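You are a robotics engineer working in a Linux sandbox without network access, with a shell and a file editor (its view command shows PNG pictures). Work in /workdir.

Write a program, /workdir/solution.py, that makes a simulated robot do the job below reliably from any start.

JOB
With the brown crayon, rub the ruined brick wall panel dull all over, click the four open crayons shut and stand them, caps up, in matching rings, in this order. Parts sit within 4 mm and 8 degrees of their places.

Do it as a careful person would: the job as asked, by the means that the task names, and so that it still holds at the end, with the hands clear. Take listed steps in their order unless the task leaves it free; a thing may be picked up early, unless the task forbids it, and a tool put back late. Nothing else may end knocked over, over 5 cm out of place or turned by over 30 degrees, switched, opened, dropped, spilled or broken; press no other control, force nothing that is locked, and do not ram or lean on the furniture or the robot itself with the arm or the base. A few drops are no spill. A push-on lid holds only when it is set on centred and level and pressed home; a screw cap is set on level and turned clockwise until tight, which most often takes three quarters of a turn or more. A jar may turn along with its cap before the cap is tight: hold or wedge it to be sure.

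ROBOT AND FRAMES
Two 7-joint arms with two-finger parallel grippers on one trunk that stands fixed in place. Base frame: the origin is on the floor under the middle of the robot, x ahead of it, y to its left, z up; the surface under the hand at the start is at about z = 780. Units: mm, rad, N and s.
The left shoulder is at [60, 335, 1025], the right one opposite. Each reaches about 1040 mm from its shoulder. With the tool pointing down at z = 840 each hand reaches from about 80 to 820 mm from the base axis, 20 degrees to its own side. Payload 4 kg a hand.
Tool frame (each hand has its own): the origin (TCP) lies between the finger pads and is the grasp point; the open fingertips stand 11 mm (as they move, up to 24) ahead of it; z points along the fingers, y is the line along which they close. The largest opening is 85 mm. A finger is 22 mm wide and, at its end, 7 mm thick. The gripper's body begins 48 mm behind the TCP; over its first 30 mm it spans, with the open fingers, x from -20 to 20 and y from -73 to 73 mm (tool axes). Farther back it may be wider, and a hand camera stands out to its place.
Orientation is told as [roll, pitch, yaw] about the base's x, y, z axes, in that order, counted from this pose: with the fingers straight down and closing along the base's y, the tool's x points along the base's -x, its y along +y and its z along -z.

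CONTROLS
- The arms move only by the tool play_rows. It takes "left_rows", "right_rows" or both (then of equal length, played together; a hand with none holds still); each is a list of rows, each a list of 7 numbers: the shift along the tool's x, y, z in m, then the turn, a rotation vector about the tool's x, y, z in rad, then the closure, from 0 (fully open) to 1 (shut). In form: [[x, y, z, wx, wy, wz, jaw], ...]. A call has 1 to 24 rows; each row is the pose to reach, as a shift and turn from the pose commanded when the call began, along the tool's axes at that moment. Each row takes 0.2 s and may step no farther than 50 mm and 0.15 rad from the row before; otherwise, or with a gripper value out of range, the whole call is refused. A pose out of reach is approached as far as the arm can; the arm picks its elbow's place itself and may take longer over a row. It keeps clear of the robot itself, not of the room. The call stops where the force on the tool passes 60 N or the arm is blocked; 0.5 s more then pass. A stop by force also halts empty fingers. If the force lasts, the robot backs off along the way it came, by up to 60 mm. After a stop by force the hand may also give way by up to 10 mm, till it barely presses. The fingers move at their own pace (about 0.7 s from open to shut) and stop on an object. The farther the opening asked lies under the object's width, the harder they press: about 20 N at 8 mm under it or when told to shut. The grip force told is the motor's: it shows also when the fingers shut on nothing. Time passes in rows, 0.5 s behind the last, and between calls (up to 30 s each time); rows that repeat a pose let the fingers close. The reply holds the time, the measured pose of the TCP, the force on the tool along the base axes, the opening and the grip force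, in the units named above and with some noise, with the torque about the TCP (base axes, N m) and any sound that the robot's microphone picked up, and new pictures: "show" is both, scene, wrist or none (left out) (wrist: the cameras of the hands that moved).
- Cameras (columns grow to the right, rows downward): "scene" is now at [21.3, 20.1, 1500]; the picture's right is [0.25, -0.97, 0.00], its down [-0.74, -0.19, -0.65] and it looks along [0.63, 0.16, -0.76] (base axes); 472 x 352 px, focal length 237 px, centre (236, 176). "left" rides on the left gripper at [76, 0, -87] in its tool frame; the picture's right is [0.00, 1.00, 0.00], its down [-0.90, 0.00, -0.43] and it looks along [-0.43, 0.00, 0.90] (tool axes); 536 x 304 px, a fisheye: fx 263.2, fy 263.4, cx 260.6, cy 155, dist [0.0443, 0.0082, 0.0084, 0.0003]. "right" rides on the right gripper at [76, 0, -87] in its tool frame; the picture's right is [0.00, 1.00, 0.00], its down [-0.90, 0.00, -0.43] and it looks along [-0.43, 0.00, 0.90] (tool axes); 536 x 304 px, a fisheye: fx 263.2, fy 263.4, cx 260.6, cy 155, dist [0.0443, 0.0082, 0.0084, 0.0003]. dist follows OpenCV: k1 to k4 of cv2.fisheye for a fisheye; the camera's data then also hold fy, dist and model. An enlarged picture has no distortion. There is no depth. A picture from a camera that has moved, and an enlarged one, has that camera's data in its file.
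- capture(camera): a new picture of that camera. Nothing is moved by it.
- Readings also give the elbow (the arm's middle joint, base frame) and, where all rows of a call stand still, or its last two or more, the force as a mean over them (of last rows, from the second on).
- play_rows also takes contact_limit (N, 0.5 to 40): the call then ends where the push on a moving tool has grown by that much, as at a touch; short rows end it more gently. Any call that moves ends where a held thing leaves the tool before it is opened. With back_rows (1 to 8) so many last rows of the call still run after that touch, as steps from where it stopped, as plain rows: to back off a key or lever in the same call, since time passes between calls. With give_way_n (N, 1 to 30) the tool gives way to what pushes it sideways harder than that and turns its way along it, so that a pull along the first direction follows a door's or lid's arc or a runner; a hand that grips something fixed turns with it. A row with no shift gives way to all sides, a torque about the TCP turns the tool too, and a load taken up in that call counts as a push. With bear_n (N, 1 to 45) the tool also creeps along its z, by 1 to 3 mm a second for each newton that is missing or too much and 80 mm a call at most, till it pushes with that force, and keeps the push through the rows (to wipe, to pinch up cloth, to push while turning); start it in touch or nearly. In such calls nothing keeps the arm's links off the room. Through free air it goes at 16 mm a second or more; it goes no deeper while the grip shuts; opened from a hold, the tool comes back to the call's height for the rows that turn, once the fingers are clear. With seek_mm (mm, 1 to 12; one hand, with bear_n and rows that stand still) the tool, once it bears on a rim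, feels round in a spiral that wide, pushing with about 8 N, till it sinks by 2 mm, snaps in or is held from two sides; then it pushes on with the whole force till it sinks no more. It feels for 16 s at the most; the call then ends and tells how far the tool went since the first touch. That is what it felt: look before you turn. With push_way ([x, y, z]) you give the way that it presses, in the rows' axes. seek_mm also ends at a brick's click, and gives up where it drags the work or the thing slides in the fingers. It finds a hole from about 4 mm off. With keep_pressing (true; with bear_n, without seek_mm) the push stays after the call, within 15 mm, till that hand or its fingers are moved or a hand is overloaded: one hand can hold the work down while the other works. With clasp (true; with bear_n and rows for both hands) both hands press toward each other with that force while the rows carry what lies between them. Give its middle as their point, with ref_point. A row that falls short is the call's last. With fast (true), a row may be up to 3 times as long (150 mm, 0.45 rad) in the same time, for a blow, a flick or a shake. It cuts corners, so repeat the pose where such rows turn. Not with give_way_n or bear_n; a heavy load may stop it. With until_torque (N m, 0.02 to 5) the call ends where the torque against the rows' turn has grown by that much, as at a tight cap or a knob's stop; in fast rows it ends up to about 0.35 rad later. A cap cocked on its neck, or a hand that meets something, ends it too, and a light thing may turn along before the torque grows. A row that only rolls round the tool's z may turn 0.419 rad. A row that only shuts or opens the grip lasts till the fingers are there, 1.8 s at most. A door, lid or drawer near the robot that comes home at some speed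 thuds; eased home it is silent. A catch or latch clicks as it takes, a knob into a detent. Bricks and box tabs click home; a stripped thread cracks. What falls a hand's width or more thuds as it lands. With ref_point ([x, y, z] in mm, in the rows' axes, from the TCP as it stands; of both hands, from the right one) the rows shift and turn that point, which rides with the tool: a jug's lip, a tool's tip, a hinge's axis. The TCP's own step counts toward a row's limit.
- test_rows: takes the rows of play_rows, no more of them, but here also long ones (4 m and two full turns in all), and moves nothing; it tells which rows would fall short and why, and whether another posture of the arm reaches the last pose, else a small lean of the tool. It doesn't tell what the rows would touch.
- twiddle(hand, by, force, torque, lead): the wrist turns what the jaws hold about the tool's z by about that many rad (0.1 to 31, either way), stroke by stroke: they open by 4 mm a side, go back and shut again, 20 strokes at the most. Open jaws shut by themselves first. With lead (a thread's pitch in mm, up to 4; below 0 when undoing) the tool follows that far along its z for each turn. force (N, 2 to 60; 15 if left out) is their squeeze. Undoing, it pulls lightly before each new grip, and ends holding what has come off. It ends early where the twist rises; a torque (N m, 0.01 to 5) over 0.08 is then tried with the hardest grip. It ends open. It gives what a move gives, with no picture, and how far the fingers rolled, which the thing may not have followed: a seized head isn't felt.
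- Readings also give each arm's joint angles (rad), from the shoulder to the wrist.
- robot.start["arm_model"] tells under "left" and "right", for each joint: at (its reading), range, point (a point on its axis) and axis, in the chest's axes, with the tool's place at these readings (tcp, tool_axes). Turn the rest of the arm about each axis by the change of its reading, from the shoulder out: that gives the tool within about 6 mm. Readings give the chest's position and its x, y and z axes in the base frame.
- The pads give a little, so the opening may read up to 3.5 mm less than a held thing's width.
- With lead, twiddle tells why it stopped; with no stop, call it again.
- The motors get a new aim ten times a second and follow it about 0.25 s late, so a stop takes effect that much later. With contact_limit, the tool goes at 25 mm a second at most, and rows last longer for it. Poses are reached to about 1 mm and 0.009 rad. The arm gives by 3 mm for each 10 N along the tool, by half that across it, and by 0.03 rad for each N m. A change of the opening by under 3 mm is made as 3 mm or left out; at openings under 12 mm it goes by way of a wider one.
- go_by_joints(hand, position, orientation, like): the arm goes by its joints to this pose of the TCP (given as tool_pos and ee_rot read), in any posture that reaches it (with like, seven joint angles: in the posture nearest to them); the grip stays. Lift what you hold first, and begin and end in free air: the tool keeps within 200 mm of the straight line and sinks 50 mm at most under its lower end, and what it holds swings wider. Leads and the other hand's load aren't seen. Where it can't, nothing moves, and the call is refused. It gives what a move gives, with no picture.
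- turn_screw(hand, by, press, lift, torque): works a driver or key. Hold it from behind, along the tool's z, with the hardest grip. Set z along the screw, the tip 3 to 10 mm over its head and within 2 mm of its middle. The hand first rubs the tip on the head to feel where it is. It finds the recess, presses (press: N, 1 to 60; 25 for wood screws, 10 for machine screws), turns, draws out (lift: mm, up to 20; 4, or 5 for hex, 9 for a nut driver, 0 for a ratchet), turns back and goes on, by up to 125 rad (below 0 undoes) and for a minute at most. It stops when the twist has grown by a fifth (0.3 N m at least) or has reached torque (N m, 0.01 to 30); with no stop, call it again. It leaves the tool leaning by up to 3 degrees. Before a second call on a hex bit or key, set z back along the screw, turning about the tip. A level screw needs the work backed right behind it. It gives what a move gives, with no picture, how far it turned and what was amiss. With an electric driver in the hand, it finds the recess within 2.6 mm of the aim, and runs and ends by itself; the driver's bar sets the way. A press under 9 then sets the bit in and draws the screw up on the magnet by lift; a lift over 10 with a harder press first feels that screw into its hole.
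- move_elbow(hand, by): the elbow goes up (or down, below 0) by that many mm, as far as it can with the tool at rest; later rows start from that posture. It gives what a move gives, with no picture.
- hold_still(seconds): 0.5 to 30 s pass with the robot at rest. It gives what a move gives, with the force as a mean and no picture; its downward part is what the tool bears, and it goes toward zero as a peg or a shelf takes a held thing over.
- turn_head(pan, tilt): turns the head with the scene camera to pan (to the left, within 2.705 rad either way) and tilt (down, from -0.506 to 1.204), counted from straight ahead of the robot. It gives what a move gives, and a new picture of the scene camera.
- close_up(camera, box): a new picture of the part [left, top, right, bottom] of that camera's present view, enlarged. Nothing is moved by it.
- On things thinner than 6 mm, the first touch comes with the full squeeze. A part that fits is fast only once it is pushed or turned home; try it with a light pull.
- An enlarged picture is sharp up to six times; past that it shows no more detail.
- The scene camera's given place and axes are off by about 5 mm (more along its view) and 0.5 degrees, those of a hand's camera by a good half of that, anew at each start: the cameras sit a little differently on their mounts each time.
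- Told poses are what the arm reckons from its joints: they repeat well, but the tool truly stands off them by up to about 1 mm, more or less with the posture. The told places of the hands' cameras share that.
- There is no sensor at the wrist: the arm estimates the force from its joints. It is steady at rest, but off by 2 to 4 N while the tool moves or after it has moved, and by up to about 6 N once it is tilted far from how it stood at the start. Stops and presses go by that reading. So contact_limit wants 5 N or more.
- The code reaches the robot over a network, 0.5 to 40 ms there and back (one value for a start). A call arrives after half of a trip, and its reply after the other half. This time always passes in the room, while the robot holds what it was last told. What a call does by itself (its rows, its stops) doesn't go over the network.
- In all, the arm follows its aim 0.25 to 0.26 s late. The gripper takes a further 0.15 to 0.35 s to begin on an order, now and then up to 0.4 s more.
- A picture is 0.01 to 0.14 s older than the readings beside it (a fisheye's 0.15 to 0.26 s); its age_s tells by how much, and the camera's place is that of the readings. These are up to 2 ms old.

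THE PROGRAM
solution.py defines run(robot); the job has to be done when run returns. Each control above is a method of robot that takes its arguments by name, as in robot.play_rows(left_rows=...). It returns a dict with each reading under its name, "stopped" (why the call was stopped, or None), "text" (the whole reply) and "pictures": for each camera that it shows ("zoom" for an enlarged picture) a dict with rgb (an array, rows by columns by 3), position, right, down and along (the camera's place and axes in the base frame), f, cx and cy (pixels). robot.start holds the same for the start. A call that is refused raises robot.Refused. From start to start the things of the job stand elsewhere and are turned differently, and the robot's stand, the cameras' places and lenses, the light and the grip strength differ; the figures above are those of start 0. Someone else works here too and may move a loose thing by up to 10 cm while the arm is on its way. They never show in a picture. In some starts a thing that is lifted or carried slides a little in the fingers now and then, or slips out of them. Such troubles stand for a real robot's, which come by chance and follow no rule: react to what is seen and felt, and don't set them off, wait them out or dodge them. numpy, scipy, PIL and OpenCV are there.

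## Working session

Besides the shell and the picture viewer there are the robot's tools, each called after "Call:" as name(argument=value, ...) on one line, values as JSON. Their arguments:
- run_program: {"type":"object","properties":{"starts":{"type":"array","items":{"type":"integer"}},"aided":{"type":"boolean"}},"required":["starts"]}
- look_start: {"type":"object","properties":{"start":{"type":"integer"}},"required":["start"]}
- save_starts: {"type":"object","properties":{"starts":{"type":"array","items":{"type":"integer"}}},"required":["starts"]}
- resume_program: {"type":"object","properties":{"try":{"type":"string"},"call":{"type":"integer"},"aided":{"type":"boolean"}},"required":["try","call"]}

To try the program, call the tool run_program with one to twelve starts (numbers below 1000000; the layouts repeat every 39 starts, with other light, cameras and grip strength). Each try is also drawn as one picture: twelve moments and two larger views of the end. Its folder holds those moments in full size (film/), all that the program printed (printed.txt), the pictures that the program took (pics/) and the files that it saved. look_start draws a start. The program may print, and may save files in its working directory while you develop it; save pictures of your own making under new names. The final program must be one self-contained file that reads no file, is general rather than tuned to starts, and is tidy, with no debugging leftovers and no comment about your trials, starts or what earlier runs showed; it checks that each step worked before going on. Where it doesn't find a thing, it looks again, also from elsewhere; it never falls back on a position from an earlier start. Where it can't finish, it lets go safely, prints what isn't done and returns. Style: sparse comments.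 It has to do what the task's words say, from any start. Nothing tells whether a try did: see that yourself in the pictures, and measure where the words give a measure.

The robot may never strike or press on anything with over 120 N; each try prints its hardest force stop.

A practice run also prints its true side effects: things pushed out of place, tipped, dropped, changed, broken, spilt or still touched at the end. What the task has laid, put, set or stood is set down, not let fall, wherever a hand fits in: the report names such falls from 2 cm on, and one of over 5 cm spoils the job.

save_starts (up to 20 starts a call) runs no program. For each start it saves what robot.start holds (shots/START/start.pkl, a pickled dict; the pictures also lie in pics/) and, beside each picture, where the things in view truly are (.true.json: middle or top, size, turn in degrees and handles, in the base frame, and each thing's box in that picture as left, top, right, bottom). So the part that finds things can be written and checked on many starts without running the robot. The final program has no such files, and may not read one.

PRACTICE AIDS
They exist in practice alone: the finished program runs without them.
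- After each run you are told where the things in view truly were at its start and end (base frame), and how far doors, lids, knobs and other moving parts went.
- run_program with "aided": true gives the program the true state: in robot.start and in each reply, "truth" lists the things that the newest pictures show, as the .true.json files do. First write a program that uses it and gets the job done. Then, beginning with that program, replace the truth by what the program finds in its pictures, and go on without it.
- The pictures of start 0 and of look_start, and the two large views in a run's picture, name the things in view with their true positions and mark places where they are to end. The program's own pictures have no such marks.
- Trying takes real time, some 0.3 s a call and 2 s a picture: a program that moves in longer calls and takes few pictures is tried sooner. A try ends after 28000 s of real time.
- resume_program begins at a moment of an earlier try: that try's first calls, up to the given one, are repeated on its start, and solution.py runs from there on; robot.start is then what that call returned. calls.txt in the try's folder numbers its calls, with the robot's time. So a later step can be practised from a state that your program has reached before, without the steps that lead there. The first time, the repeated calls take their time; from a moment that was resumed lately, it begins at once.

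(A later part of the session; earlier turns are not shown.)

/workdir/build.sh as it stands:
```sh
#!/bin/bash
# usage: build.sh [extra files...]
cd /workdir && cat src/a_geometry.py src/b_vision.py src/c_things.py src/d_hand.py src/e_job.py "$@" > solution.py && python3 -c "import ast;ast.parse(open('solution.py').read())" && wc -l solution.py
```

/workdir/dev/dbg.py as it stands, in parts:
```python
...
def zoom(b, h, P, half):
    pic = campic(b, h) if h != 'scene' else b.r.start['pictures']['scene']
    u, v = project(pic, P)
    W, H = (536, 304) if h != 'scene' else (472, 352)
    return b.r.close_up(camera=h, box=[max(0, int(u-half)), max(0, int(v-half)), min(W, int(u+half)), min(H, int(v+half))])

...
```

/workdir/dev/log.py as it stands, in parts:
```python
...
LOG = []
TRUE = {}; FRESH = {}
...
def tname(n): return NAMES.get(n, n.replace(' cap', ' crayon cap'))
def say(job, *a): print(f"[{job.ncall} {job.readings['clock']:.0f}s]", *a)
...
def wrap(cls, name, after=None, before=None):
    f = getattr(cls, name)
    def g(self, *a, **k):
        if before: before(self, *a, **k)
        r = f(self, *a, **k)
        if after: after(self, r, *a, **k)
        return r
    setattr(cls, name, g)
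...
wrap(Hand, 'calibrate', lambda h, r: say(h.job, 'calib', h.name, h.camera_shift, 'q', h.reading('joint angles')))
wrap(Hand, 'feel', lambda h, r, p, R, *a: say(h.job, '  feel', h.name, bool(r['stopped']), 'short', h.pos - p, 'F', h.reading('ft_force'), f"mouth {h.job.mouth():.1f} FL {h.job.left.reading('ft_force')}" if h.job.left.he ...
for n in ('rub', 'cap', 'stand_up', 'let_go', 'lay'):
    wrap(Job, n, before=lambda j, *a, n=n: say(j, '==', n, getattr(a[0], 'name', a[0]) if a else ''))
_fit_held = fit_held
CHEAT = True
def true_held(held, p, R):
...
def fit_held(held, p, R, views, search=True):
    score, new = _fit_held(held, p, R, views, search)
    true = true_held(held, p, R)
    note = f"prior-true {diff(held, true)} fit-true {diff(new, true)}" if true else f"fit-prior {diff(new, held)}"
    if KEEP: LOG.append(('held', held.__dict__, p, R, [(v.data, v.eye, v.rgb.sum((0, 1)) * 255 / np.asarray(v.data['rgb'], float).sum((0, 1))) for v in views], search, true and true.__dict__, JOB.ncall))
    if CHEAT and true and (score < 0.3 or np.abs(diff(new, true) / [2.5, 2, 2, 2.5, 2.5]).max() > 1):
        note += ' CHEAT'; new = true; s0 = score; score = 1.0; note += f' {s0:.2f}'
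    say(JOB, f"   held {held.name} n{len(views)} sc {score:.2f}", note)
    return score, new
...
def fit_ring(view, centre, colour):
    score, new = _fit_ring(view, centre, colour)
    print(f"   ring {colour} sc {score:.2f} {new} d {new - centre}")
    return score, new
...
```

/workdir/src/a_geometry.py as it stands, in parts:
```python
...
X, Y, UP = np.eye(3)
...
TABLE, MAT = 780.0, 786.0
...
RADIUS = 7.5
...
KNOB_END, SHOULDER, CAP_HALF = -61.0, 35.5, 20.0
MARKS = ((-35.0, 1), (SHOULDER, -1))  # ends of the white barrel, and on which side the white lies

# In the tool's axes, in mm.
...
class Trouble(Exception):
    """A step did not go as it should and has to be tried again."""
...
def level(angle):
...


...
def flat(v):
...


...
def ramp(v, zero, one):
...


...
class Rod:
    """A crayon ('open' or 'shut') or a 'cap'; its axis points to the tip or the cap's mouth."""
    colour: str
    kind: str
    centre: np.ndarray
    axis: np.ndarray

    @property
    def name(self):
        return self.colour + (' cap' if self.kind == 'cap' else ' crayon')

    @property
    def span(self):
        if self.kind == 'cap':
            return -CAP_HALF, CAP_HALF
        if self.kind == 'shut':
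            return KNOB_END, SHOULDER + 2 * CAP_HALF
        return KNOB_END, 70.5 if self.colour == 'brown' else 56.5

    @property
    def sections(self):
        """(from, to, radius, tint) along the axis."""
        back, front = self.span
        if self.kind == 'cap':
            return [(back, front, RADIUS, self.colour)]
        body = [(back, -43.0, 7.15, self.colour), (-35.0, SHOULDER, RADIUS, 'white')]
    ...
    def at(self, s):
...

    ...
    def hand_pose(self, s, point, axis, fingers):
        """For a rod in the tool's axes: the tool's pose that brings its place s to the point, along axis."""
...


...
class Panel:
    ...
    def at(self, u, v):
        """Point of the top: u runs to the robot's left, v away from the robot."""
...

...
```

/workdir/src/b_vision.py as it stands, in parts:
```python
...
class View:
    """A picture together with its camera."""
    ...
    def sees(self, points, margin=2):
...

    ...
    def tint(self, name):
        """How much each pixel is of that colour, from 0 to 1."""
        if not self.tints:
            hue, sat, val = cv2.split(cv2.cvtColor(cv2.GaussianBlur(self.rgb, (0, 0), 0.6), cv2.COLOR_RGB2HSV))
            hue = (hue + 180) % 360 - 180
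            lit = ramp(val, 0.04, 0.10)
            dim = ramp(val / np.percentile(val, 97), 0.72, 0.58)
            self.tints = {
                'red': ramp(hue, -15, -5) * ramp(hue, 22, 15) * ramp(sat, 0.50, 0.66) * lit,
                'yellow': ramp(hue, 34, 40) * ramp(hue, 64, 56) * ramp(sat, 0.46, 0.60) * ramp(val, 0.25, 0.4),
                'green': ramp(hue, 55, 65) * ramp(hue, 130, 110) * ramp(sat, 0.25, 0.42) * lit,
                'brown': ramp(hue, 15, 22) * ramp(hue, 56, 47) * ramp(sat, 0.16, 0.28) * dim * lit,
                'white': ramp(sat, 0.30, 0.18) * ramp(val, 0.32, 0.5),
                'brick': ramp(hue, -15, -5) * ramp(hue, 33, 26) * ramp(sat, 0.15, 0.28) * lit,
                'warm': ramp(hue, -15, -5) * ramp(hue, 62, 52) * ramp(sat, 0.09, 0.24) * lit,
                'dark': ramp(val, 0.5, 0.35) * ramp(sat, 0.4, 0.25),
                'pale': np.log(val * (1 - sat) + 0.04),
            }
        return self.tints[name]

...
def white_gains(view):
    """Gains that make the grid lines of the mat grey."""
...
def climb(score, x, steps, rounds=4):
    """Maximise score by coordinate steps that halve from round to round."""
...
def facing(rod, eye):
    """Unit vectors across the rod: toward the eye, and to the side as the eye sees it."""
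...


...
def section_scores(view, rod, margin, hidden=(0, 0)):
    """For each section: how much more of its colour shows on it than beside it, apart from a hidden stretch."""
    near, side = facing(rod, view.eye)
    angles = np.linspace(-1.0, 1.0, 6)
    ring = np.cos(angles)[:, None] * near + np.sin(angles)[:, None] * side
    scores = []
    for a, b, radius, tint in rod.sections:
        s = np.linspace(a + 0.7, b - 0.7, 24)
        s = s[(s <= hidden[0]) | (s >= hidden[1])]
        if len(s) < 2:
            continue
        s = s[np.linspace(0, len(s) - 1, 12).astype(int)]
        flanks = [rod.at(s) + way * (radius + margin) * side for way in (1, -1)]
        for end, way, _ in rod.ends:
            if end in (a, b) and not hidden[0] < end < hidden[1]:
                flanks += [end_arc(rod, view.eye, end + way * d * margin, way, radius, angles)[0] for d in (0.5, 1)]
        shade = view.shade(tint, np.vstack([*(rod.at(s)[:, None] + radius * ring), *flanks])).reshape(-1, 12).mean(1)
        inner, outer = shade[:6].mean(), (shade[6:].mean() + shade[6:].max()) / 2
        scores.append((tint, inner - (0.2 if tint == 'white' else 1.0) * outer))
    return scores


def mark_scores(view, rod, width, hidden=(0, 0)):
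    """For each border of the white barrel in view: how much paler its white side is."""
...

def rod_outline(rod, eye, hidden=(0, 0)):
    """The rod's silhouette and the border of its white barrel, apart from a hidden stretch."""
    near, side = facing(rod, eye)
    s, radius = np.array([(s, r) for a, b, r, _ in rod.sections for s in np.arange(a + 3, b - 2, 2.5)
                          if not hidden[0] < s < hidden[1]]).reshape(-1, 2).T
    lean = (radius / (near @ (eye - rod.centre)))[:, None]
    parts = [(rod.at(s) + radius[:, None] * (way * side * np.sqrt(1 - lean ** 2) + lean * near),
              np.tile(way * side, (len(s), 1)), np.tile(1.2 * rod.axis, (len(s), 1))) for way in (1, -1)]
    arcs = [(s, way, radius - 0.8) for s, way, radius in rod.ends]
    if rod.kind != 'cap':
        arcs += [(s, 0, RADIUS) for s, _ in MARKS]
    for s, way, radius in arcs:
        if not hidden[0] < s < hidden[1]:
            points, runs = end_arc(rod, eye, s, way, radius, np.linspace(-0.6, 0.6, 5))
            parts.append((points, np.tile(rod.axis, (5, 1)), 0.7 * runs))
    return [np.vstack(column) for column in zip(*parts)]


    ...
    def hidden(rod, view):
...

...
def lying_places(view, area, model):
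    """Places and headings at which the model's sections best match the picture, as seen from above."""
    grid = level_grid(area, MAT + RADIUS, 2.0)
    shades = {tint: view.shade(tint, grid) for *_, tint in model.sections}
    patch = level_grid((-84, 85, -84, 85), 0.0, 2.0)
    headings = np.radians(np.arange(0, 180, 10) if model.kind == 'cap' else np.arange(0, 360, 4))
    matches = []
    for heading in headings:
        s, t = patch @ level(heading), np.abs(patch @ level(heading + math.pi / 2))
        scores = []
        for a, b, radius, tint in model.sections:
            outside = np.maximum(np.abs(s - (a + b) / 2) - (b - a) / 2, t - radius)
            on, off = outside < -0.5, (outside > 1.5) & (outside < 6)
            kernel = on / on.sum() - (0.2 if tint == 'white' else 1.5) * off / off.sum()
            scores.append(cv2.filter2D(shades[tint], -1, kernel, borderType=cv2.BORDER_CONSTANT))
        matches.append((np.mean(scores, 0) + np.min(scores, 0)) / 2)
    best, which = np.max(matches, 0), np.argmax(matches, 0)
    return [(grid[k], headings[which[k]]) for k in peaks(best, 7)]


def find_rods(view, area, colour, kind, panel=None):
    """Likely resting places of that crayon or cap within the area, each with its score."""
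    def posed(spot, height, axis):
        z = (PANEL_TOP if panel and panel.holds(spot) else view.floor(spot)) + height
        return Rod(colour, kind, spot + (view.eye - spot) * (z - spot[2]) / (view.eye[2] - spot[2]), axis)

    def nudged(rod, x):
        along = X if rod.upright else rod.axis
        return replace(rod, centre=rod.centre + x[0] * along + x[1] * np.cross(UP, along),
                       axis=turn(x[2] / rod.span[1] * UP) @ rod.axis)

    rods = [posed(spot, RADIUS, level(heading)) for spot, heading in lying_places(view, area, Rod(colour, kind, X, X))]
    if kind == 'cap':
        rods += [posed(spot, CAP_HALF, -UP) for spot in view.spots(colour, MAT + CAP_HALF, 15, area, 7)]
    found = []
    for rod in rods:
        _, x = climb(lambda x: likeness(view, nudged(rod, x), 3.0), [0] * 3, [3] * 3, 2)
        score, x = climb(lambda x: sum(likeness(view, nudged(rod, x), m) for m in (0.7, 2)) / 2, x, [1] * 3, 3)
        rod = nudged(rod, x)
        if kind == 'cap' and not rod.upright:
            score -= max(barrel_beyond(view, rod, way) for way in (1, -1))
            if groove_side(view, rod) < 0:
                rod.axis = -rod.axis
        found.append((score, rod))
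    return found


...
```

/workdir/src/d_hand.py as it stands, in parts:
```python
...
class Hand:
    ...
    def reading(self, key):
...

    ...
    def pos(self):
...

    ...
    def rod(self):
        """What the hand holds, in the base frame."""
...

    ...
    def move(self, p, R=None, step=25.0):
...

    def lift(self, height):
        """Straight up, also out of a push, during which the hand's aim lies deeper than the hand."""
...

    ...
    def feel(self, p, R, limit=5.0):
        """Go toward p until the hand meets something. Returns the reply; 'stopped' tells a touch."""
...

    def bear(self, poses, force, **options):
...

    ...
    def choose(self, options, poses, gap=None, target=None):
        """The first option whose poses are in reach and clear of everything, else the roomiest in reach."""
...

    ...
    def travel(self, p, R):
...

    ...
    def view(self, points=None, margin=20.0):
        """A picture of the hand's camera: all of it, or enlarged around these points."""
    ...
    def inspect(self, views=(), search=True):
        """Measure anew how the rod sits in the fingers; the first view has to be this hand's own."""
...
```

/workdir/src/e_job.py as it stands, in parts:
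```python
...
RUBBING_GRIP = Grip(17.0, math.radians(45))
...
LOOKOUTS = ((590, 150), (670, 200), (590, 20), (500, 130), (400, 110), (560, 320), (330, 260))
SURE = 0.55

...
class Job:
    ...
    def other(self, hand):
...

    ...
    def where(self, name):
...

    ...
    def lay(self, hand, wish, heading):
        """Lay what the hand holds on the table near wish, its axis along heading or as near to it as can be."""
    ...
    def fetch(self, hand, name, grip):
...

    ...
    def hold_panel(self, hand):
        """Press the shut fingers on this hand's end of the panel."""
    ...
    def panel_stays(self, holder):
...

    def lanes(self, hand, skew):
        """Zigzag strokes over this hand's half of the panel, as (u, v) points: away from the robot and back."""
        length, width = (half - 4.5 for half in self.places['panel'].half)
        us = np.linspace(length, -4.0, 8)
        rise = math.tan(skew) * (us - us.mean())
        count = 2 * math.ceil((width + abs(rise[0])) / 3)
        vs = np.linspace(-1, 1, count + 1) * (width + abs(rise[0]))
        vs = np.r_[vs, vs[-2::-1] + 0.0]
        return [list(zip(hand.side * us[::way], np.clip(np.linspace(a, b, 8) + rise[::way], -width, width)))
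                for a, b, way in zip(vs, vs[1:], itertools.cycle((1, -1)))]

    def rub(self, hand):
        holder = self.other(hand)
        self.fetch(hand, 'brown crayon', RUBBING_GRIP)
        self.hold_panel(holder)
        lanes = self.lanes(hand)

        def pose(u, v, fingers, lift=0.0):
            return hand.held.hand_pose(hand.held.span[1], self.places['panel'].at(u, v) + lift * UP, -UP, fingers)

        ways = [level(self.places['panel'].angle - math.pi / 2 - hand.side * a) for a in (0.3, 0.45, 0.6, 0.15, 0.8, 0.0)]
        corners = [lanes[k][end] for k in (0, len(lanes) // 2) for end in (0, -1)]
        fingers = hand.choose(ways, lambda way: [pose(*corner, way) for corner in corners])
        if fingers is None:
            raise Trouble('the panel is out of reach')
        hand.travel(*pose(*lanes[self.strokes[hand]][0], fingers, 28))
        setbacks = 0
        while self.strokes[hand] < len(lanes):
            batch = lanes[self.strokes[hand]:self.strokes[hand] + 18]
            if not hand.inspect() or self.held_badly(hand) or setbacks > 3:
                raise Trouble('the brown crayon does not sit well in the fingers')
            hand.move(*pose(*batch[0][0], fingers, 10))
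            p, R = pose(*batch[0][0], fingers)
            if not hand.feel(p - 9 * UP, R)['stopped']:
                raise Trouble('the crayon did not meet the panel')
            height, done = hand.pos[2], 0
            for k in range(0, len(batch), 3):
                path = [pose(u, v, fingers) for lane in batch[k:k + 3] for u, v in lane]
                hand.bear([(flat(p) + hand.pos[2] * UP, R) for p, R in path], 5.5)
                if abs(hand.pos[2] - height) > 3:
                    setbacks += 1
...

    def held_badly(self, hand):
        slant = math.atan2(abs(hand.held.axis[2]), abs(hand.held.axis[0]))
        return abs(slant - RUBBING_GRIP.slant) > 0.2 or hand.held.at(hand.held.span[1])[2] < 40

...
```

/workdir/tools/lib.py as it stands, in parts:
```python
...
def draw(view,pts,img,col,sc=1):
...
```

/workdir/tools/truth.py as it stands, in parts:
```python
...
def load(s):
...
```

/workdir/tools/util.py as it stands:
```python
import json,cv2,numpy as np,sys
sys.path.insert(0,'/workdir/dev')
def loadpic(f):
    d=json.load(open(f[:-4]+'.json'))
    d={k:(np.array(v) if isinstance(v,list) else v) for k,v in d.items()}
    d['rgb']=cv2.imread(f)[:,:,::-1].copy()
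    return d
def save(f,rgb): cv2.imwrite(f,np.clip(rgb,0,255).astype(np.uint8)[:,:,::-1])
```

```bash
cd /workdir; python3 - <<'EOF'
p='src/e_job.py'; s=open(p).read()
old=s[s.index("    def lanes(self"):s.index("    def held_badly(self")]
new='''    def lanes(self, hand, skew):
        """Zigzag strokes over this hand's half of the panel, as (u, v) points: away from the robot and back."""
        length, width = (half - 4.5 for half in self.places['panel'].half)
        us = np.linspace(length, -4.0, 8)
        rise = math.tan(skew) * (us - us.mean())
        vs = np.linspace(-1, 1, 41) * (width + abs(rise[0]))
        vs = np.r_[vs, vs[::-1], vs[0]]
        return [list(zip(hand.side * us[::way], np.clip(np.linspace(a, b, 8) + rise[::way], -width, width)))
                for a, b, way in zip(vs, vs[1:], itertools.cycle((1, -1)))]

    def rub(self, hand):
        """Rub along the line on which the fingers close: across it the crayon would turn between the pads."""
        def pose(u, v, skew, lift=0.0):
            panel = self.places['panel']
            fingers = level(panel.angle - math.pi / 2 - hand.side * skew)
            return hand.held.hand_pose(hand.held.span[1], panel.at(u, v) + lift * UP, -UP, fingers)

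        holder = self.other(hand)
        self.fetch(hand, 'brown crayon', RUBBING_GRIP)
        self.hold_panel(holder)
        length, width = self.places['panel'].half
        corners = list(itertools.product((hand.side * length, 0.0), (-width, width)))
        skew = hand.choose((0.3, 0.45, 0.6, 0.15, 0.8), lambda skew: [pose(*corner, skew) for corner in corners])
        if not skew:
            raise Trouble('the panel is out of reach')
        lanes = self.lanes(hand, skew)
        hand.travel(*pose(*lanes[self.strokes[hand]][0], skew, 28))
        setbacks = 0
        while self.strokes[hand] < len(lanes):
            batch = lanes[self.strokes[hand]:self.strokes[hand] + 22]
            if not hand.inspect() or self.held_badly(hand) or setbacks > 3:
                raise Trouble('the brown crayon does not sit well in the fingers')
            hand.move(*pose(*batch[0][0], skew, 6))
            if not hand.feel(*pose(*batch[0][0], skew, -24))['stopped']:
                raise Trouble('the crayon did not meet the panel')
            height, done = hand.pos[2], 0
            for k in range(0, len(batch), 2):
                path = [pose(u, v, skew) for lane in batch[k:k + 2] for u, v in lane]
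                hand.bear([(flat(p) + hand.pos[2] * UP, R) for p, R in path], 5.5)
                if abs(hand.pos[2] - height) > 3:
                    setbacks += 1
                    break
                done += 2
            hand.lift(20)
            if not self.panel_stays(holder):
                raise Trouble('the panel has moved')
            self.strokes[hand] += done
        self.rubbed.add(hand)
        holder.lift(45)
        self.lay(hand, (370, 50), math.pi)

'''
s=s.replace(old,new)
open(p,'w').write(s)
p='dev/log.py'; s=open(p).read()
s=s.replace("for n in ('rub', 'cap', 'stand_up', 'let_go', 'lay'):","""BEAR = []
wrap(Hand, 'bear', lambda h, r, poses, f, **k: BEAR.append(f"{h.pos[2]:.1f}/{h.reading('ft_force')[2]:.0f}"))
def flush(h, *a):
    if BEAR: say(h.job, '  bear', ' '.join(BEAR)); BEAR.clear()
wrap(Hand, 'lift', before=flush)
def pre(h, *a): h.before = h.reading('ft_force')
wrap(Hand, 'feel', before=pre)
for n in ('rub', 'cap', 'stand_up', 'let_go', 'lay'):""")
s=s.replace("'short', h.pos - p, 'F', h.reading('ft_force'),","'short', h.pos - p, 'z', round(h.pos[2], 1), 'F', h.before, h.reading('ft_force'),")
s=s.replace("""    say(JOB, f"   held {held.name} n{len(views)} sc {score:.2f}", note)""","""    say(JOB, f"   held {held.name} n{len(views)} sc {score:.2f}", note, (TRUE.get('brown crayon stick') or {}).get('now', '') if held.colour == 'brown' else '')""")
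open(p,'w').write(s)
EOF
./build.sh dev/log.py
```

```text
1478 solution.py
```

Call:
run_program(starts=[4], aided=true)

```text
start 4: the program ran to its end; ended at 231 s after 125 calls; force stops 0; side effects: none; picture: runs/021_start4/film.png
truly, at the start (base frame, mm): brown crayon middle [529.0, -204.0, 794.0], turned -128.0 degrees; ruined brick wall panel middle [663.0, -145.0, 790.0], turned -104.0 degrees; crayon stand middle [660.0, 95.0, 810.0], turned -90.0 degrees; red crayon middle [555.0, 65.0, 794.0], turned 0.0 degrees; green crayon middle [500.0, 65.0, 794.0], turned 0.0 degrees; yellow crayon middle [775.0, -270.0, 794.0], turned 0.0 degrees; red crayon cap middle [630.0, -10.0, 794.0], turned 90.0 degrees; brown crayon cap middle [630.0, -290.0, 806.0], turned -90.0 degrees; green crayon cap middle [515.0, -60.0, 794.0], turned 90.0 degrees; yellow crayon cap middle [700.0, -260.0, 794.0], turned 90.0 degrees; brown crayon twist knob middle [497.0, -244.0, 794.0], turned to 1260.0 degrees (shut 0.0, open 1260.0); green crayon twist knob middle [500.0, 117.0, 794.0], turned to 630.0 degrees (shut 0.0, open 1260.0); wet paste panel middle [520.0, -425.0, 782.0], turned -96.0 degrees; green crayon stick middle [500.0, 26.0, 794.0], slid to 14.0 (shut 0.0, open 28.0); red crayon twist knob middle [555.0, 117.0, 794.0], turned to 630.0 degrees (shut 0.0, open 1260.0); red crayon stick middle [555.0, 26.0, 794.0], slid to 14.0 (shut 0.0, open 28.0)
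truly, at the end (base frame, mm): brown crayon middle [529.0, -204.0, 794.0], turned -128.0 degrees; ruined brick wall panel middle [663.0, -145.0, 790.0], turned -104.0 degrees; crayon stand middle [660.0, 95.0, 810.0], turned -90.0 degrees; red crayon middle [555.0, 65.0, 794.0], turned 0.0 degrees; green crayon middle [500.0, 65.0, 794.0], turned 0.0 degrees; yellow crayon middle [775.0, -270.0, 794.0], turned 0.0 degrees; red crayon cap middle [630.0, -10.0, 794.0], turned 90.0 degrees; brown crayon cap middle [630.0, -290.0, 806.0], turned -90.0 degrees; green crayon cap middle [515.0, -60.0, 794.0], turned 90.0 degrees; yellow crayon cap middle [700.0, -260.0, 794.0], turned 90.0 degrees; black crayon middle [756.0, 320.0, 791.0], turned 161.0 degrees; white crayon middle [762.0, 294.0, 791.0], turned 0.0 degrees; crayon tray middle [765.0, 340.0, 788.0], turned -90.0 degrees; black crayon twist knob middle [704.0, 320.0, 791.0], turned to 630.0 degrees (shut 0.0, open 1260.0); white crayon twist knob middle [710.0, 294.0, 791.0], turned to 630.0 degrees (shut 0.0, open 1260.0); black crayon cap middle [812.0, 320.0, 791.0], turned 175.0 degrees
truly, parts that move: brown crayon twist knob turns from 0 (shut) to 1260 (open) degrees: 1260 at the start, 1260 to 1260 on the way, 1260 at the end; green crayon twist knob turns from 0 (shut) to 1260 (open) degrees: 630 at the start, 630 to 630 on the way, 630 at the end; green crayon stick slides from 0 (shut) to 28 (open) mm: 14 at the start, 14 to 14 on the way, 14 at the end; red crayon twist knob turns from 0 (shut) to 1260 (open) degrees: 630 at the start, 630 to 630 on the way, 630 at the end; red crayon stick slides from 0 (shut) to 28 (open) mm: 14 at the start, 14 to 14 on the way, 14 at the end; brown crayon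 stick slides from 0 (shut) to 28 (open) mm: 28 at the start, 28 to 28 on the way, 28 at the end; white crayon twist knob turns from 0 (shut) to 1260 (open) degrees: 630 at the start, 630 to 630 on the way, 630 at the end; black crayon twist knob turns from 0 (shut) to 1260 (open) degrees: 630 at the start, 630 to 630 on the way, 630 at the end
ight yellow crayon [ 775.5 -269.8  793.5] -89 err [-0.5  0.2  0.5] tilt 90/90 yaw 0.0
[36 75s] spot right brown cap [ 629.2 -290.5  806. ] UP err [ 0.7 -0.5  0. ] tilt 0/0 yaw -90.0
[37 75s] spot right yellow cap [ 699.  -260.   793.5] -90 err [ 1.  -0.   0.5] tilt 90/90 yaw 90.0
[37 75s] == rub right
[39 86s] noreach left hand would fall short: row 9, 10, 11, 12 (row 9: joint 7 at its end (1 is at the shoulder); short by 30.0 mm and 0.087 rad; another posture of th
[44 93s] look left brown crayon False [755.  320.7 787.5] 13 err [  97.3 -563.     7. ] axerr [26.3 25.8  0.1]
[49 99s] look left brown crayon False NOT FOUND
[54 111s] spot left brown crayon [757.4 321.  787.5] -165 err [-272.6  503.5    5. ] axerr [ 95.7 -51.2   0. ]
[58 118s] look left brown crayon True [757.4 319.6 787.5] -166 err [-354.   448.4    6.7] axerr [103.  -33.2   0.1]
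[62 124s]   feel left True short [-0.1  0.2 24.7] z 820.7 F [-0.4  0.4  0.1] [-0.5  0.1  1.9] 
Trouble: the fingers did not get round the brown crayon.
[65 127s] == rub right
[70 139s] look left brown crayon True [757.3 319.4 787.5] -166 err [-348.9  452.1    3.2] axerr [102.7 -34.5   0.5]
[74 145s]   feel left True short [ 0.3  0.5 24.3] z 820.3 F [ 0.8 -0.1 -2.1] [-0.4 -0.5  0.7] 
Trouble: the fingers did not get round the brown crayon.
[77 148s] == rub right
[82 160s] look left brown crayon True [757.5 319.6 787.5] -166 err [-350.   451.5    5.4] axerr [102.7 -34.3   0.3]
[86 166s]   feel left True short [ 0.6 -0.3 24.4] z 820.4 F [-1.1  0.9  0.1] [ 0.3 -0.2  0.3] 
Trouble: the fingers did not get round the brown crayon.
[89 169s] == rub right
[94 181s] look left brown crayon True [757.4 319.2 787.5] -165 err [-350.8  450.5    4.7] axerr [102.8 -34.6   0.5]
[98 187s]   feel left True short [ 0.4 -0.1 24.6] z 820.6 F [-0.7 -0.2 -0.5] [-1.1  0.1  0.9] 
Trouble: the fingers did not get round the brown crayon.
[101 190s] == rub right
[106 202s] look left brown crayon True [757.1 319.1 787.5] -165 err [-354.9  446.9    3.8] axerr [103.1 -33.7   0.6]
[110 208s]   feel left True short [-0.7 -0.  24.4] z 820.4 F [-0.1  0.4  0.1] [-0.6  0.8  1.1] 
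Trouble: the fingers did not get round the brown crayon.
[113 211s] == rub right
[118 222s] look left brown crayon True [757.2 318.9 787.5] -165 err [-356.8  445.2    4.8] axerr [103.3 -33.2   0.6]
[122 228s]   feel left True short [-0.   0.1 24.4] z 820.4 F [-0.8  1.5 -1. ] [-1.1  0.5 -0.2] 
Trouble: the fingers did not get round the brown crayon.
[125 231s] END [] set() set()
```

```bash
cd /workdir; ls runs/021_start4/pics/*.png | xargs -n1 basename | tr '\n' ' ' | sed 's/.png//g' | cut -c1-700; cat > /tmp/e.py <<'EOF'
exec(open('/workdir/tools/lib.py').read())
ims=[]
g=white_gains(View(loadpic('/workdir/runs/021_start4/pics/009_left.png')))
for f in sorted(glob.glob('/workdir/runs/021_start4/pics/*zoom.png')):
    v=View(loadpic(f),0,g)
    if not v.sees(np.array([757,320,790.]),30): continue
    r=find_rods(v,(660,860,220,420),'brown','open')
    if not r: continue
    s,r=max(r,key=lambda t:t[0]); print(f[-12:],round(s,2),np.array([x for _,x in section_scores(v,r,1.5)]),np.array(mark_scores(v,r,1.5)))
    img=(np.clip(v.rgb,0,1)*255).astype(np.uint8); draw(v,rod_outline(r,v.eye)[0],img,(255,0,0))
    ims+=[np.vstack([cv2.resize(i,(400,400)) for i in (img,np.dstack([v.tint('brown')]*2+[v.tint('white')])*255)])]
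    if len(ims)==4: break
save('/tmp/m.png',np.hstack(ims))
EOF
python3 /tmp/e.py
```

```text
000_left 000_right 000_scene 006_zoom 009_left 013_zoom 017_right 023_left 024_zoom 025_zoom 026_zoom 027_zoom 029_zoom 031_zoom 032_zoom 034_zoom 035_zoom 036_zoom 037_zoom 038_zoom 044_right 045_zoom 046_zoom 047_zoom 049_zoom 057_zoom 058_left 063_zoom 064_left 069_left 070_zoom 075_zoom 090_zoom 104_zoom 118_zoom 132_zoom 145_zoom 
026_zoom.png 0.55 [0.34 0.64 0.52] [0.4  0.38]
027_zoom.png 0.56 [0.37 0.64 0.51] [0.35 0.42]
057_zoom.png 0.54 [0.35 0.55 0.81] [0.37 0.36]
063_zoom.png 0.56 [0.52 0.47 0.7 ] [-0.03  0.44]
```

View /tmp/m.png

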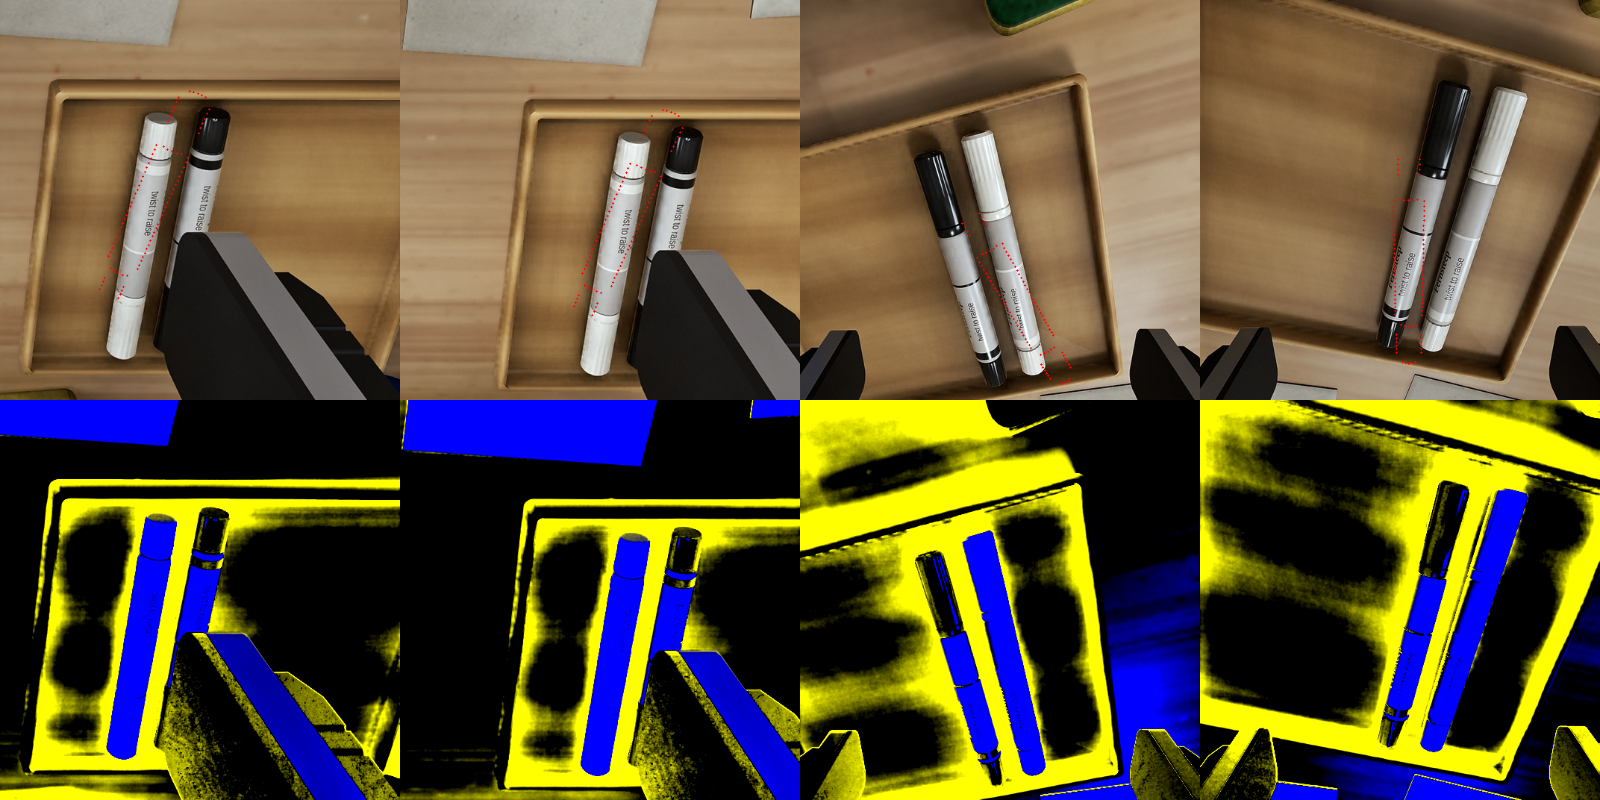

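```bash
cd /workdir; python3 - <<'EOF'
p='src/a_geometry.py'; s=open(p).read()
s=s.replace("MARKS = ((-35.0, 1), (SHOULDER, -1))  # ends of the white barrel, and on which side the white lies\n","")
s=s.replace('''    @property
    def upright(self):''','''    @property
    def marks(self):
        """(place, way, radius) of each border between white and colour; the white lies that way."""
        if self.kind == 'cap':
            return []
        white_neck = self.kind == 'open' and self.colour != 'brown'
        return [(-43.0, 1, 7.3), (-40.0, -1, RADIUS), (-35.0, 1, RADIUS),
                (42.5, -1, 5.5) if white_neck else (SHOULDER, -1, RADIUS)]

    @property
    def upright(self):''')
open(p,'w').write(s)
p='src/b_vision.py'; s=open(p).read()
old=s[s.index("        shade = view.shade(tint, np.vstack([*(rod.at(s)"):s.index("def rod_outline")]
new='''        points = np.vstack([*(rod.at(s)[:, None] + radius * ring), *flanks])
        shade, light = view.shade(tint, points), view.shade('light', points)
        low, high = np.sort(light[:72])[[10, -11]]
        beside = (shade[72:] * ramp(light[72:] - high, 0.3, 0.1) * ramp(low - light[72:], 0.5, 0.2)).reshape(-1, 12).mean(1)
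        scores.append((tint, shade[:72].mean() - (0.1 if tint == 'white' else 0.5) * (beside.mean() + beside.max())))
    return scores


def mark_scores(view, rod, width, hidden=(0, 0)):
    """For each mark in view: how much paler its white side is."""
    marks = np.array([mark for mark in rod.marks if not hidden[0] < mark[0] < hidden[1]]).reshape(-1, 3, 1)
    if not len(marks):
        return []
    near, side = facing(rod, view.eye)
    s = marks[:, 0] + marks[:, 1] * min(width, 2.2) * np.array([0.5, 1.0, -0.5, -1.0])
    fan = np.array([near, 0.92 * near + 0.4 * side, 0.92 * near - 0.4 * side])
    points = rod.at(s)[:, :, None] + marks[:, 2, None, None] * fan
    pale = view.shade('pale', points).mean(2)
    return list(np.clip(pale @ [1, 1, -1, -1] / 1.2, -1, 1)[view.sees(points).all((1, 2))])


def likeness(view, rod, margin):
    scores = [score for _, score in section_scores(view, rod, margin)]
    marks = mark_scores(view, rod, margin + 0.5)
    if marks:
        scores.append(np.mean(marks))
    return (np.mean(scores) + min(scores)) / 2


'''
s=s.replace(old,new)
s=s.replace("""    if rod.kind != 'cap':
        arcs += [(s, 0, RADIUS) for s, _ in MARKS]
""","""    arcs += [(s, 0, radius) for s, _, radius in rod.marks]
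""")
s=s.replace("""                'pale': np.log(""","""                'light': np.log(val + 0.04),
                'pale': np.log(""")
open(p,'w').write(s)

p='dev/log.py'; s=open(p).read()
s=s.replace("[(v.data, v.eye, v.rgb.sum((0, 1)) * 255 / np.asarray(v.data['rgb'], float).sum((0, 1))) for v in views]","[vkey(v) for v in views]")
s=s.replace("_fit_held = fit_held\n","""def vkey(v):
    return ({k: x for k, x in v.data.items() if k != 'rgb'}, int(np.asarray(v.data['rgb'])[::16, ::16].astype(int).sum()), v.eye,
            v.rgb.sum((0, 1), dtype=float) * 255 / np.asarray(v.data['rgb'], float).sum((0, 1)))
_find_rods = find_rods
def find_rods(view, area, colour, kind, panel=None):
    r = _find_rods(view, area, colour, kind, panel)
    n = tname(Rod(colour, kind, X, X).name)
    LOG.append(('find', vkey(view), area, colour, kind, panel and panel.__dict__, TRUE.get(n) if FRESH.get(n, -9) >= JOB.ncall - 8 else None, JOB.ncall))
    return r
_fit_held = fit_held
""")
s=s.replace("""    print(f"   ring {colour}""","""    LOG.append(('ring', vkey(view), centre, colour, TRUE.get('crayon stand'), JOB.ncall))
    print(f"   ring {colour}""")
open(p,'w').write(s)
EOF
cat >> tools/lib.py <<'EOF'
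_IDX={}
def getview(run,key):
    data,chk,eye,gains=key
    if run not in _IDX:
        _IDX[run]={int(cv2.imread(f)[::16,::16].astype(int).sum()):f for f in glob.glob(f'/workdir/runs/{run}/pics/*.png')}
    f=_IDX[run][chk]
    v=View(dict(data,rgb=cv2.imread(f)[:,:,::-1].copy()),eye-np.array(data['position']),gains); v.file=f
    return v
def logs(run,kind): return [e[1:] for e in pickle.load(open(f'/workdir/runs/{run}/log.pkl','rb')) if e[0]==kind]
EOF
python3 /tmp/e.py;  cat > /tmp/e2.py <<'EOF'
exec(open('/workdir/tools/lib.py').read())
for f in ('118_zoom','123_zoom','119_right'):
    v=View(loadpic(f'/workdir/runs/018_start4/pics/{f}.png'))
    s,r=max(find_rods(v,(280,620,-300,-30),'brown','open'),key=lambda t:t[0]); print(round(s,2),r.centre,np.array([x for _,x in section_scores(v,r,1.5)]),np.array(mark_scores(v,r,1.5)))
EOF
python3 /tmp/e2.py; python3 tools/ev4.py | cut -c1-140 | head -16
```

```text
026_zoom.png 0.36 [0.32 0.43 0.43] [0.18 0.47 0.31 0.51]
027_zoom.png 0.35 [0.3  0.37 0.57] [0.18 0.49 0.8  0.2 ]
057_zoom.png 0.43 [0.47 0.52 0.61] [0.27 0.33 0.84 0.05]
063_zoom.png 0.4 [0.32 0.52 0.6 ] [0.24 0.1  0.56 0.46]
0.55 [ 378.16 -130.01  787.5 ] [0.51 0.79 0.37] [1.   1.   1.   0.93]
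0.89 [ 378.66 -128.3   787.5 ] [0.96 0.91 0.95] [1.   1.   1.   0.93]
0.54 [ 377.84 -126.93  787.5 ] [0.34 0.76 0.92] [1.   1.   1.   0.93]
0 l survey bo 0.36/0.29 | bc 0.75/0.67 | yo 0.21/0.15 | yc 0.77/0.42 | go 0.61/0.13 | gc 0.81/0.48 | ro 0.62/0.21 | rc 0.84/0.43 14.3
0 l     go 0.89/0.17 0.9 0 l     gc 0.95/0.41 0.1 0 l     rc 0.96/0.37 0.2 0 r survey bo 0.70/0.31 | bc 0.75/0.62 | yo 0.35/0.20 | yc 0.52/0
0 r     bo 0.88/0.26 1.0 0 r     bc 0.94/0.65 0.1 0 r     yc 0.90/0.45 0.1 0 r     yo 0.89/0.30 1.0 
2 l survey bo 0.34/0.24 | go 0.67/0.18 | gc 0.79/0.62 | ro 0.60/0.24 | rc 0.69/0.70 9.5
2 l     go 0.85/0.18 0.9 2 l     gc 0.98/0.50 0.2 2 l     rc 0.95/0.41 0.1 2 r survey bo 0.27/0.34 | bc -1.00/0.74 | yc -1.00/0.37 | go 0.71
2 r     bo 0.84/0.21 0.9 2 r     bc 0.91/0.65 0.4 2 r     yc 0.91/0.47 0.2 2 r     yo 0.73/0.30 1.1 
5 l survey bo 0.28/0.28 | bc -1.00/0.61 | yc 0.64/0.45 | go 0.75/0.14 | gc 0.81/0.67 | ro 0.71/0.20 | rc 0.72/0.60 11.0
5 l     go 0.86/0.18 0.8 5 l     gc 0.99/0.38 0.2 5 l     rc 0.92/0.46 0.1 5 r survey bo 0.39/0.27 | bc -1.00/0.71 | yo 0.16/0.16 | yc 0.63/
5 r     bo 0.91/0.21 0.8 5 r     bc 0.94/0.63 0.2 5 r     yc 0.91/0.45 0.2 5 r     yo 0.85/0.29 0.9 
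8 l survey bo 0.33/0.27 | bc 0.52/0.62 | yo 0.23/0.20 | yc 0.75/0.41 | go 0.62/0.16 | gc 0.81/0.54 | ro 0.63/0.19 | rc 0.82/0.48 14.1
8 l     go 0.89/0.17 0.8 8 l     gc 0.97/0.49 0.1 8 l     rc 0.93/0.49 0.2 
17 l survey bo 0.29/0.35 | go 0.70/0.15 | gc 0.78/0.61 | ro 0.64/0.24 | rc 0.68/0.65 8.8
17 l     go 0.87/0.18 0.8 17 l     gc 0.98/0.50 0.1 17 l     rc 0.94/0.49 0.1 17 r survey bo 0.30/0.32 | bc -1.00/0.41 | yc 0.56/0.43 | go 0
17 r     bo 0.92/0.31 0.7 17 r     bc 0.94/0.63 0.4 17 r     yc 0.90/0.45 0.1 17 r     yo 0.79/0.26 0.8 
20 l survey bo 0.26/0.28 | bc 0.56/0.68 | yo 0.13/0.16 | yc 0.75/0.52 | go 0.71/0.19 | gc 0.80/0.65 | ro 0.73/0.26 | rc 0.73/0.64 13.5
20 l     go 0.88/0.17 0.8 20 l     gc 0.99/0.40 0.2 20 l     rc 0.94/0.40 0.1 20 r survey bo 0.73/0.28 | bc 0.74/0.64 | yo 0.36/0.22 | yc 0.
```

```bash
cd /workdir; python3 - <<'EOF'
p='src/b_vision.py'; s=open(p).read()
s=s.replace("""            dim = ramp(val / np.percentile(val, 97), 0.72, 0.58)
""","""            window = 2 * int(30 * self.data['f'] / max(self.eye[2] - MAT, 150)) + 1
            ground_sat, ground_val = (cv2.medianBlur(np.uint8(255 * np.clip(c, 0, 1)), min(window, 201)) / 255
                                      for c in (sat, val))
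            dim = np.float32(ramp(val / np.where(ground_sat > 0.15, ground_val + 0.01, np.percentile(val, 97)), 0.78, 0.6))
""")
open(p,'w').write(s)
EOF
cat > /tmp/e2.py <<'EOF'
exec(open('/workdir/tools/lib.py').read())
ims=[]
for run,f,c in (('018','118_zoom',(377,-129)),('018','123_zoom',(377,-129)),('020','158_zoom',(370,50)),('020','380_zoom',(370,50)),('020','368_zoom',(370,50)),('020','333_zoom',(370,50))):
    h='right' if run=='018' else 'left'
    v=View(loadpic(f'/workdir/runs/{run}_start4/pics/{f}.png'),0,white_gains(View(loadpic(f'/workdir/runs/{run}_start4/pics/{"017_right" if h=="right" else "009_left"}.png'))))
    r=find_rods(v,(c[0]-90,c[0]+90,c[1]-90,c[1]+90),'brown','open')
    if not r: continue
    s,r=max(r,key=lambda t:t[0]); print(round(s,2),r.centre,np.array([x for _,x in section_scores(v,r,1.5)]),np.array(mark_scores(v,r,1.5)))
    img=(np.clip(v.rgb,0,1)*255).astype(np.uint8); draw(v,rod_outline(r,v.eye)[0],img,(255,0,0))
    ims+=[img[:,190:350],np.dstack([v.tint('brown')]*2+[v.tint('white')])[:,190:350]*255]
save('/tmp/m.png',np.hstack(ims))
EOF
python3 /tmp/e2.py
```

```text
0.39 [ 378.38 -128.73  787.5 ] [0.01 0.74 0.8 ] [1. 1. 1. 1.]
0.93 [ 378.43 -128.57  787.5 ] [0.97 0.93 0.94] [1. 1. 1. 1.]
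0.7 [368.42  52.32 787.5 ] [0.66 0.81 0.89] [0.51 1.   1.   0.76]
0.58 [368.59  51.52 787.5 ] [0.41 0.83 0.96] [0.92 1.   1.   1.  ]
0.32 [352.39  48.12 793.5 ] [0.78 0.22 0.51] [ 0.01 -0.    0.58  0.2 ]
```

View /tmp/m.png

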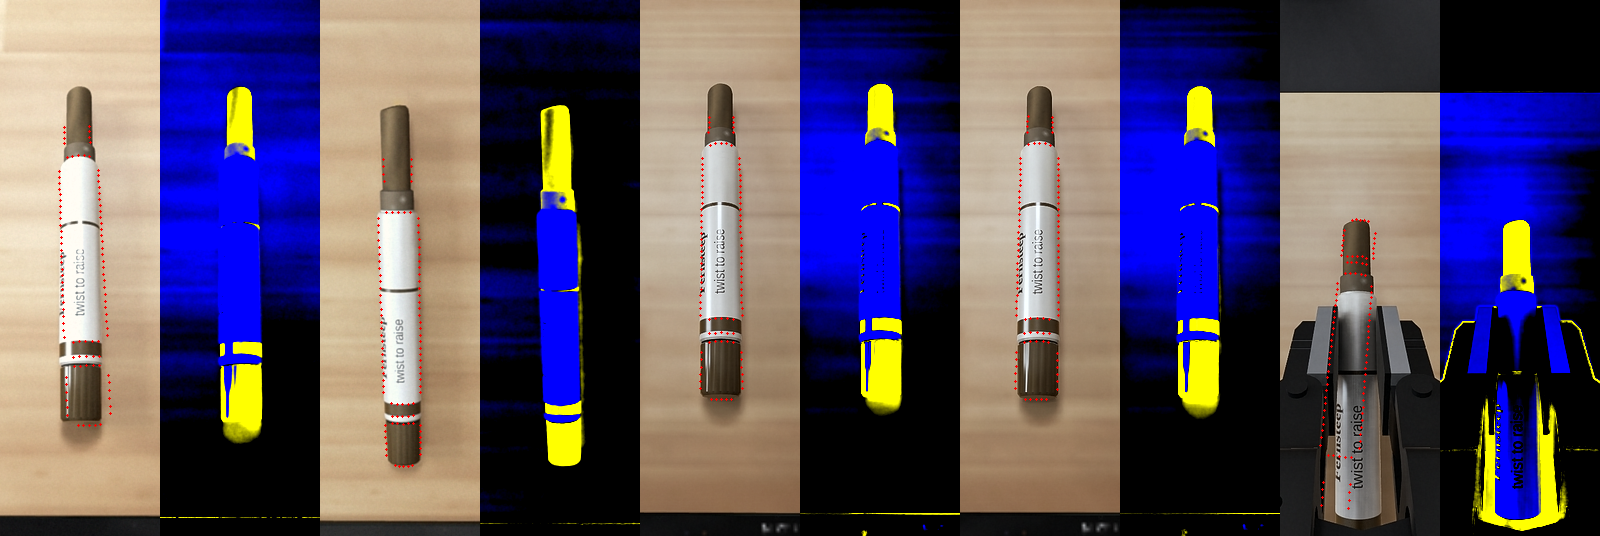

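```bash
cd /workdir; python3 - <<'EOF'
p='src/b_vision.py'; s=open(p).read()
s=s.replace("            if end in (a, b) and not hidden[0] < end < hidden[1]:","            if rod.kind == 'cap' and not hidden[0] < end < hidden[1]:")
s=s.replace("""            outside = np.maximum(np.abs(s - (a + b) / 2) - (b - a) / 2, t - radius)
            on, off = outside < -0.5, (outside > 1.5) & (outside < 6)
""","""            beyond = np.abs(s - (a + b) / 2) - (b - a) / 2
            outside = np.maximum(beyond, t - radius)
            on, off = outside < -0.5, (outside > 1.5) & (outside < 6) & ((beyond < 0) | (model.kind == 'cap'))
""")
s=s.replace("""        _, x = climb(lambda x: likeness(view, nudged(rod, x), 3.0), [0] * 3, [3] * 3, 2)
""","""        def rough(x):
            return likeness(view, nudged(rod, x), 3.0)

        _, x = climb(rough, max(([s, 0, 0] for s in range(-10, 11, 2)), key=rough), [2] * 3, 2)
""")
open(p,'w').write(s)
EOF
python3 /tmp/e2.py; python3 /tmp/e.py; python3 tools/ev4.py | sed 's/[0-9]* [lr]     //g; s/ [01]\.[0-9] / /g' | cut -c1-200
```

```text
0.86 [ 377.63 -129.48  787.5 ] [0.89 0.83 0.99] [1.   1.   1.   0.56]
0.93 [ 378.43 -128.57  787.5 ] [0.97 0.93 0.94] [1. 1. 1. 1.]
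0.85 [367.78  52.07 787.5 ] [0.88 0.82 0.96] [1. 1. 1. 1.]
0.85 [368.27  52.02 787.5 ] [0.85 0.81 0.96] [1. 1. 1. 1.]
0.32 [359.8   46.46 793.5 ] [0.82 0.27 0.18] [0.46 0.02 1.   0.12]
026_zoom.png 0.34 [0.41 0.65 0.27] [0.05 0.31 0.52 0.37]
027_zoom.png 0.33 [0.41 0.65 0.25] [0.08 0.28 0.49 0.34]
057_zoom.png 0.44 [0.65 0.6  0.44] [ 0.2  -0.    0.21  1.  ]
063_zoom.png 0.47 [0.65 0.52 0.39] [0.29 0.76 0.58 1.  ]
0 l survey bo 0.71/0.30 | bc 0.75/0.66 | yo 0.21/0.15 | yc 0.77/0.42 | go 0.63/0.17 | gc 0.81/0.48 | ro 0.63/0.21 | rc 0.84/0.43 14.7
go 0.89/0.17 gc 0.95/0.38 rc 0.96/0.37 0 r survey bo 0.70/0.33 | bc 0.75/0.62 | yo 0.36/0.15 | yc 0.52/0.45 | go 0.45/0.21 | gc 0.81/0.41 | ro 0.43/0.19 | rc 0.82/0.39 15.2
bo 0.88/0.37 bc 0.94/0.62 yc 0.90/0.47 yo 0.89/0.29 
2 l survey bo 0.40/0.30 | go 0.67/0.19 | gc 0.79/0.62 | ro 0.60/0.24 | rc 0.69/0.70 9.5
go 0.87/0.21 gc 0.98/0.38 rc 0.95/0.41 2 r survey bo 0.59/0.36 | bc -1.00/0.74 | yc -1.00/0.38 | go 0.75/0.20 | gc 0.80/0.58 | ro 0.65/0.25 | rc 0.77/0.50 11.2
bo 0.87/0.37 bc 0.91/0.64 yc 0.91/0.47 yo 0.75/0.30 
5 l survey bo 0.49/0.32 | bc -1.00/0.61 | yc 0.64/0.45 | go 0.50/0.18 | gc 0.81/0.67 | ro 0.70/0.20 | rc 0.72/0.60 10.7
go 0.86/0.18 gc 0.99/0.31 rc 0.97/0.38 5 r survey bo 0.73/0.37 | bc -1.00/0.71 | yo 0.16/0.20 | yc 0.63/0.31 | go 0.67/0.14 | gc 0.77/0.60 | ro 0.71/0.18 | rc 0.76/0.54 13.9
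bo 0.91/0.33 bc 0.94/0.63 yc 0.92/0.45 yo 0.85/0.29 
8 l survey bo 0.70/0.30 | bc 0.52/0.61 | yo 0.23/0.20 | yc 0.75/0.41 | go 0.64/0.16 | gc 0.81/0.54 | ro 0.64/0.20 | rc 0.82/0.48 14.2
go 0.89/0.18 gc 0.94/0.36 rc 0.96/0.40 
17 l survey bo 0.42/0.35 | go 0.70/0.20 | gc 0.78/0.61 | ro 0.64/0.23 | rc 0.68/0.65 9.9
go 0.90/0.20 gc 0.98/0.45 rc 0.94/0.49 17 r survey bo 0.63/0.34 | bc -1.00/0.43 | yc 0.56/0.43 | go 0.78/0.19 | gc 0.81/0.64 | ro 0.80/0.21 | rc 0.83/0.59 12.0
bo 0.92/0.37 bc 0.94/0.63 yc 0.90/0.45 yo 0.79/0.25 
20 l survey bo 0.47/0.30 | bc 0.56/0.68 | yo 0.13/0.16 | yc 0.75/0.51 | go 0.74/0.19 | gc 0.80/0.65 | ro 0.74/0.25 | rc 0.73/0.64 14.7
go 0.89/0.18 gc 0.95/0.31 rc 0.94/0.40 20 r survey bo 0.75/0.36 | bc 0.74/0.64 | yo 0.36/0.22 | yc 0.67/0.42 | go 0.71/0.18 | gc 0.85/0.49 | ro 0.67/0.21 | rc 0.83/0.41 14.5
bo 0.92/0.33 bc 0.93/0.64 yc 0.89/0.45 yo 0.89/0.24 
23 l survey bo 0.55/0.33 | bc 0.50/0.58 | yc 0.74/0.39 | go 0.66/0.15 | gc 0.74/0.61 | ro 0.63/0.16 | rc 0.72/0.56 12.0
go 0.89/0.17 gc 0.96/0.38 rc 0.95/0.38 23 r survey bo 0.77/0.41 | bc 0.71/0.69 | yo 0.40/0.21 | yc 0.82/0.40 | go 0.68/0.17 | gc 0.83/0.51 | ro 0.69/0.19 | rc 0.83/0.49 14.7
bo 0.92/0.36 bc 0.95/0.62 yc 0.93/0.45 yo 0.44/0.29 
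33 l survey bo 0.58/0.31 | bc 0.68/0.73 | yo 0.14/0.15 | yc 0.69/0.43 | go 0.66/0.20 | gc 0.79/0.71 | ro 0.65/0.25 | rc 0.73/0.61 12.9
go 0.89/0.21 gc 0.94/0.32 rc 0.94/0.38 33 r survey bo 0.73/0.37 | bc 0.76/0.65 | yo 0.31/0.21 | yc 0.64/0.38 | go 0.67/0.17 | gc 0.83/0.53 | ro 0.62/0.21 | rc 0.82/0.46 14.4
bo 0.92/0.35 bc 0.94/0.65 yc 0.90/0.45 yo 0.84/0.26 
```

```bash
cd /workdir; sed -i 's/view.spots(colour, MAT + CAP_HALF, 15, area, 7)/view.spots(colour, MAT + CAP_HALF, 15, area, 14)/' src/b_vision.py; sed -i 's/^SURE = 0.55/SURE = 0.6/' src/e_job.py; ./build.sh dev/log.py
```

```text
1509 solution.py
```

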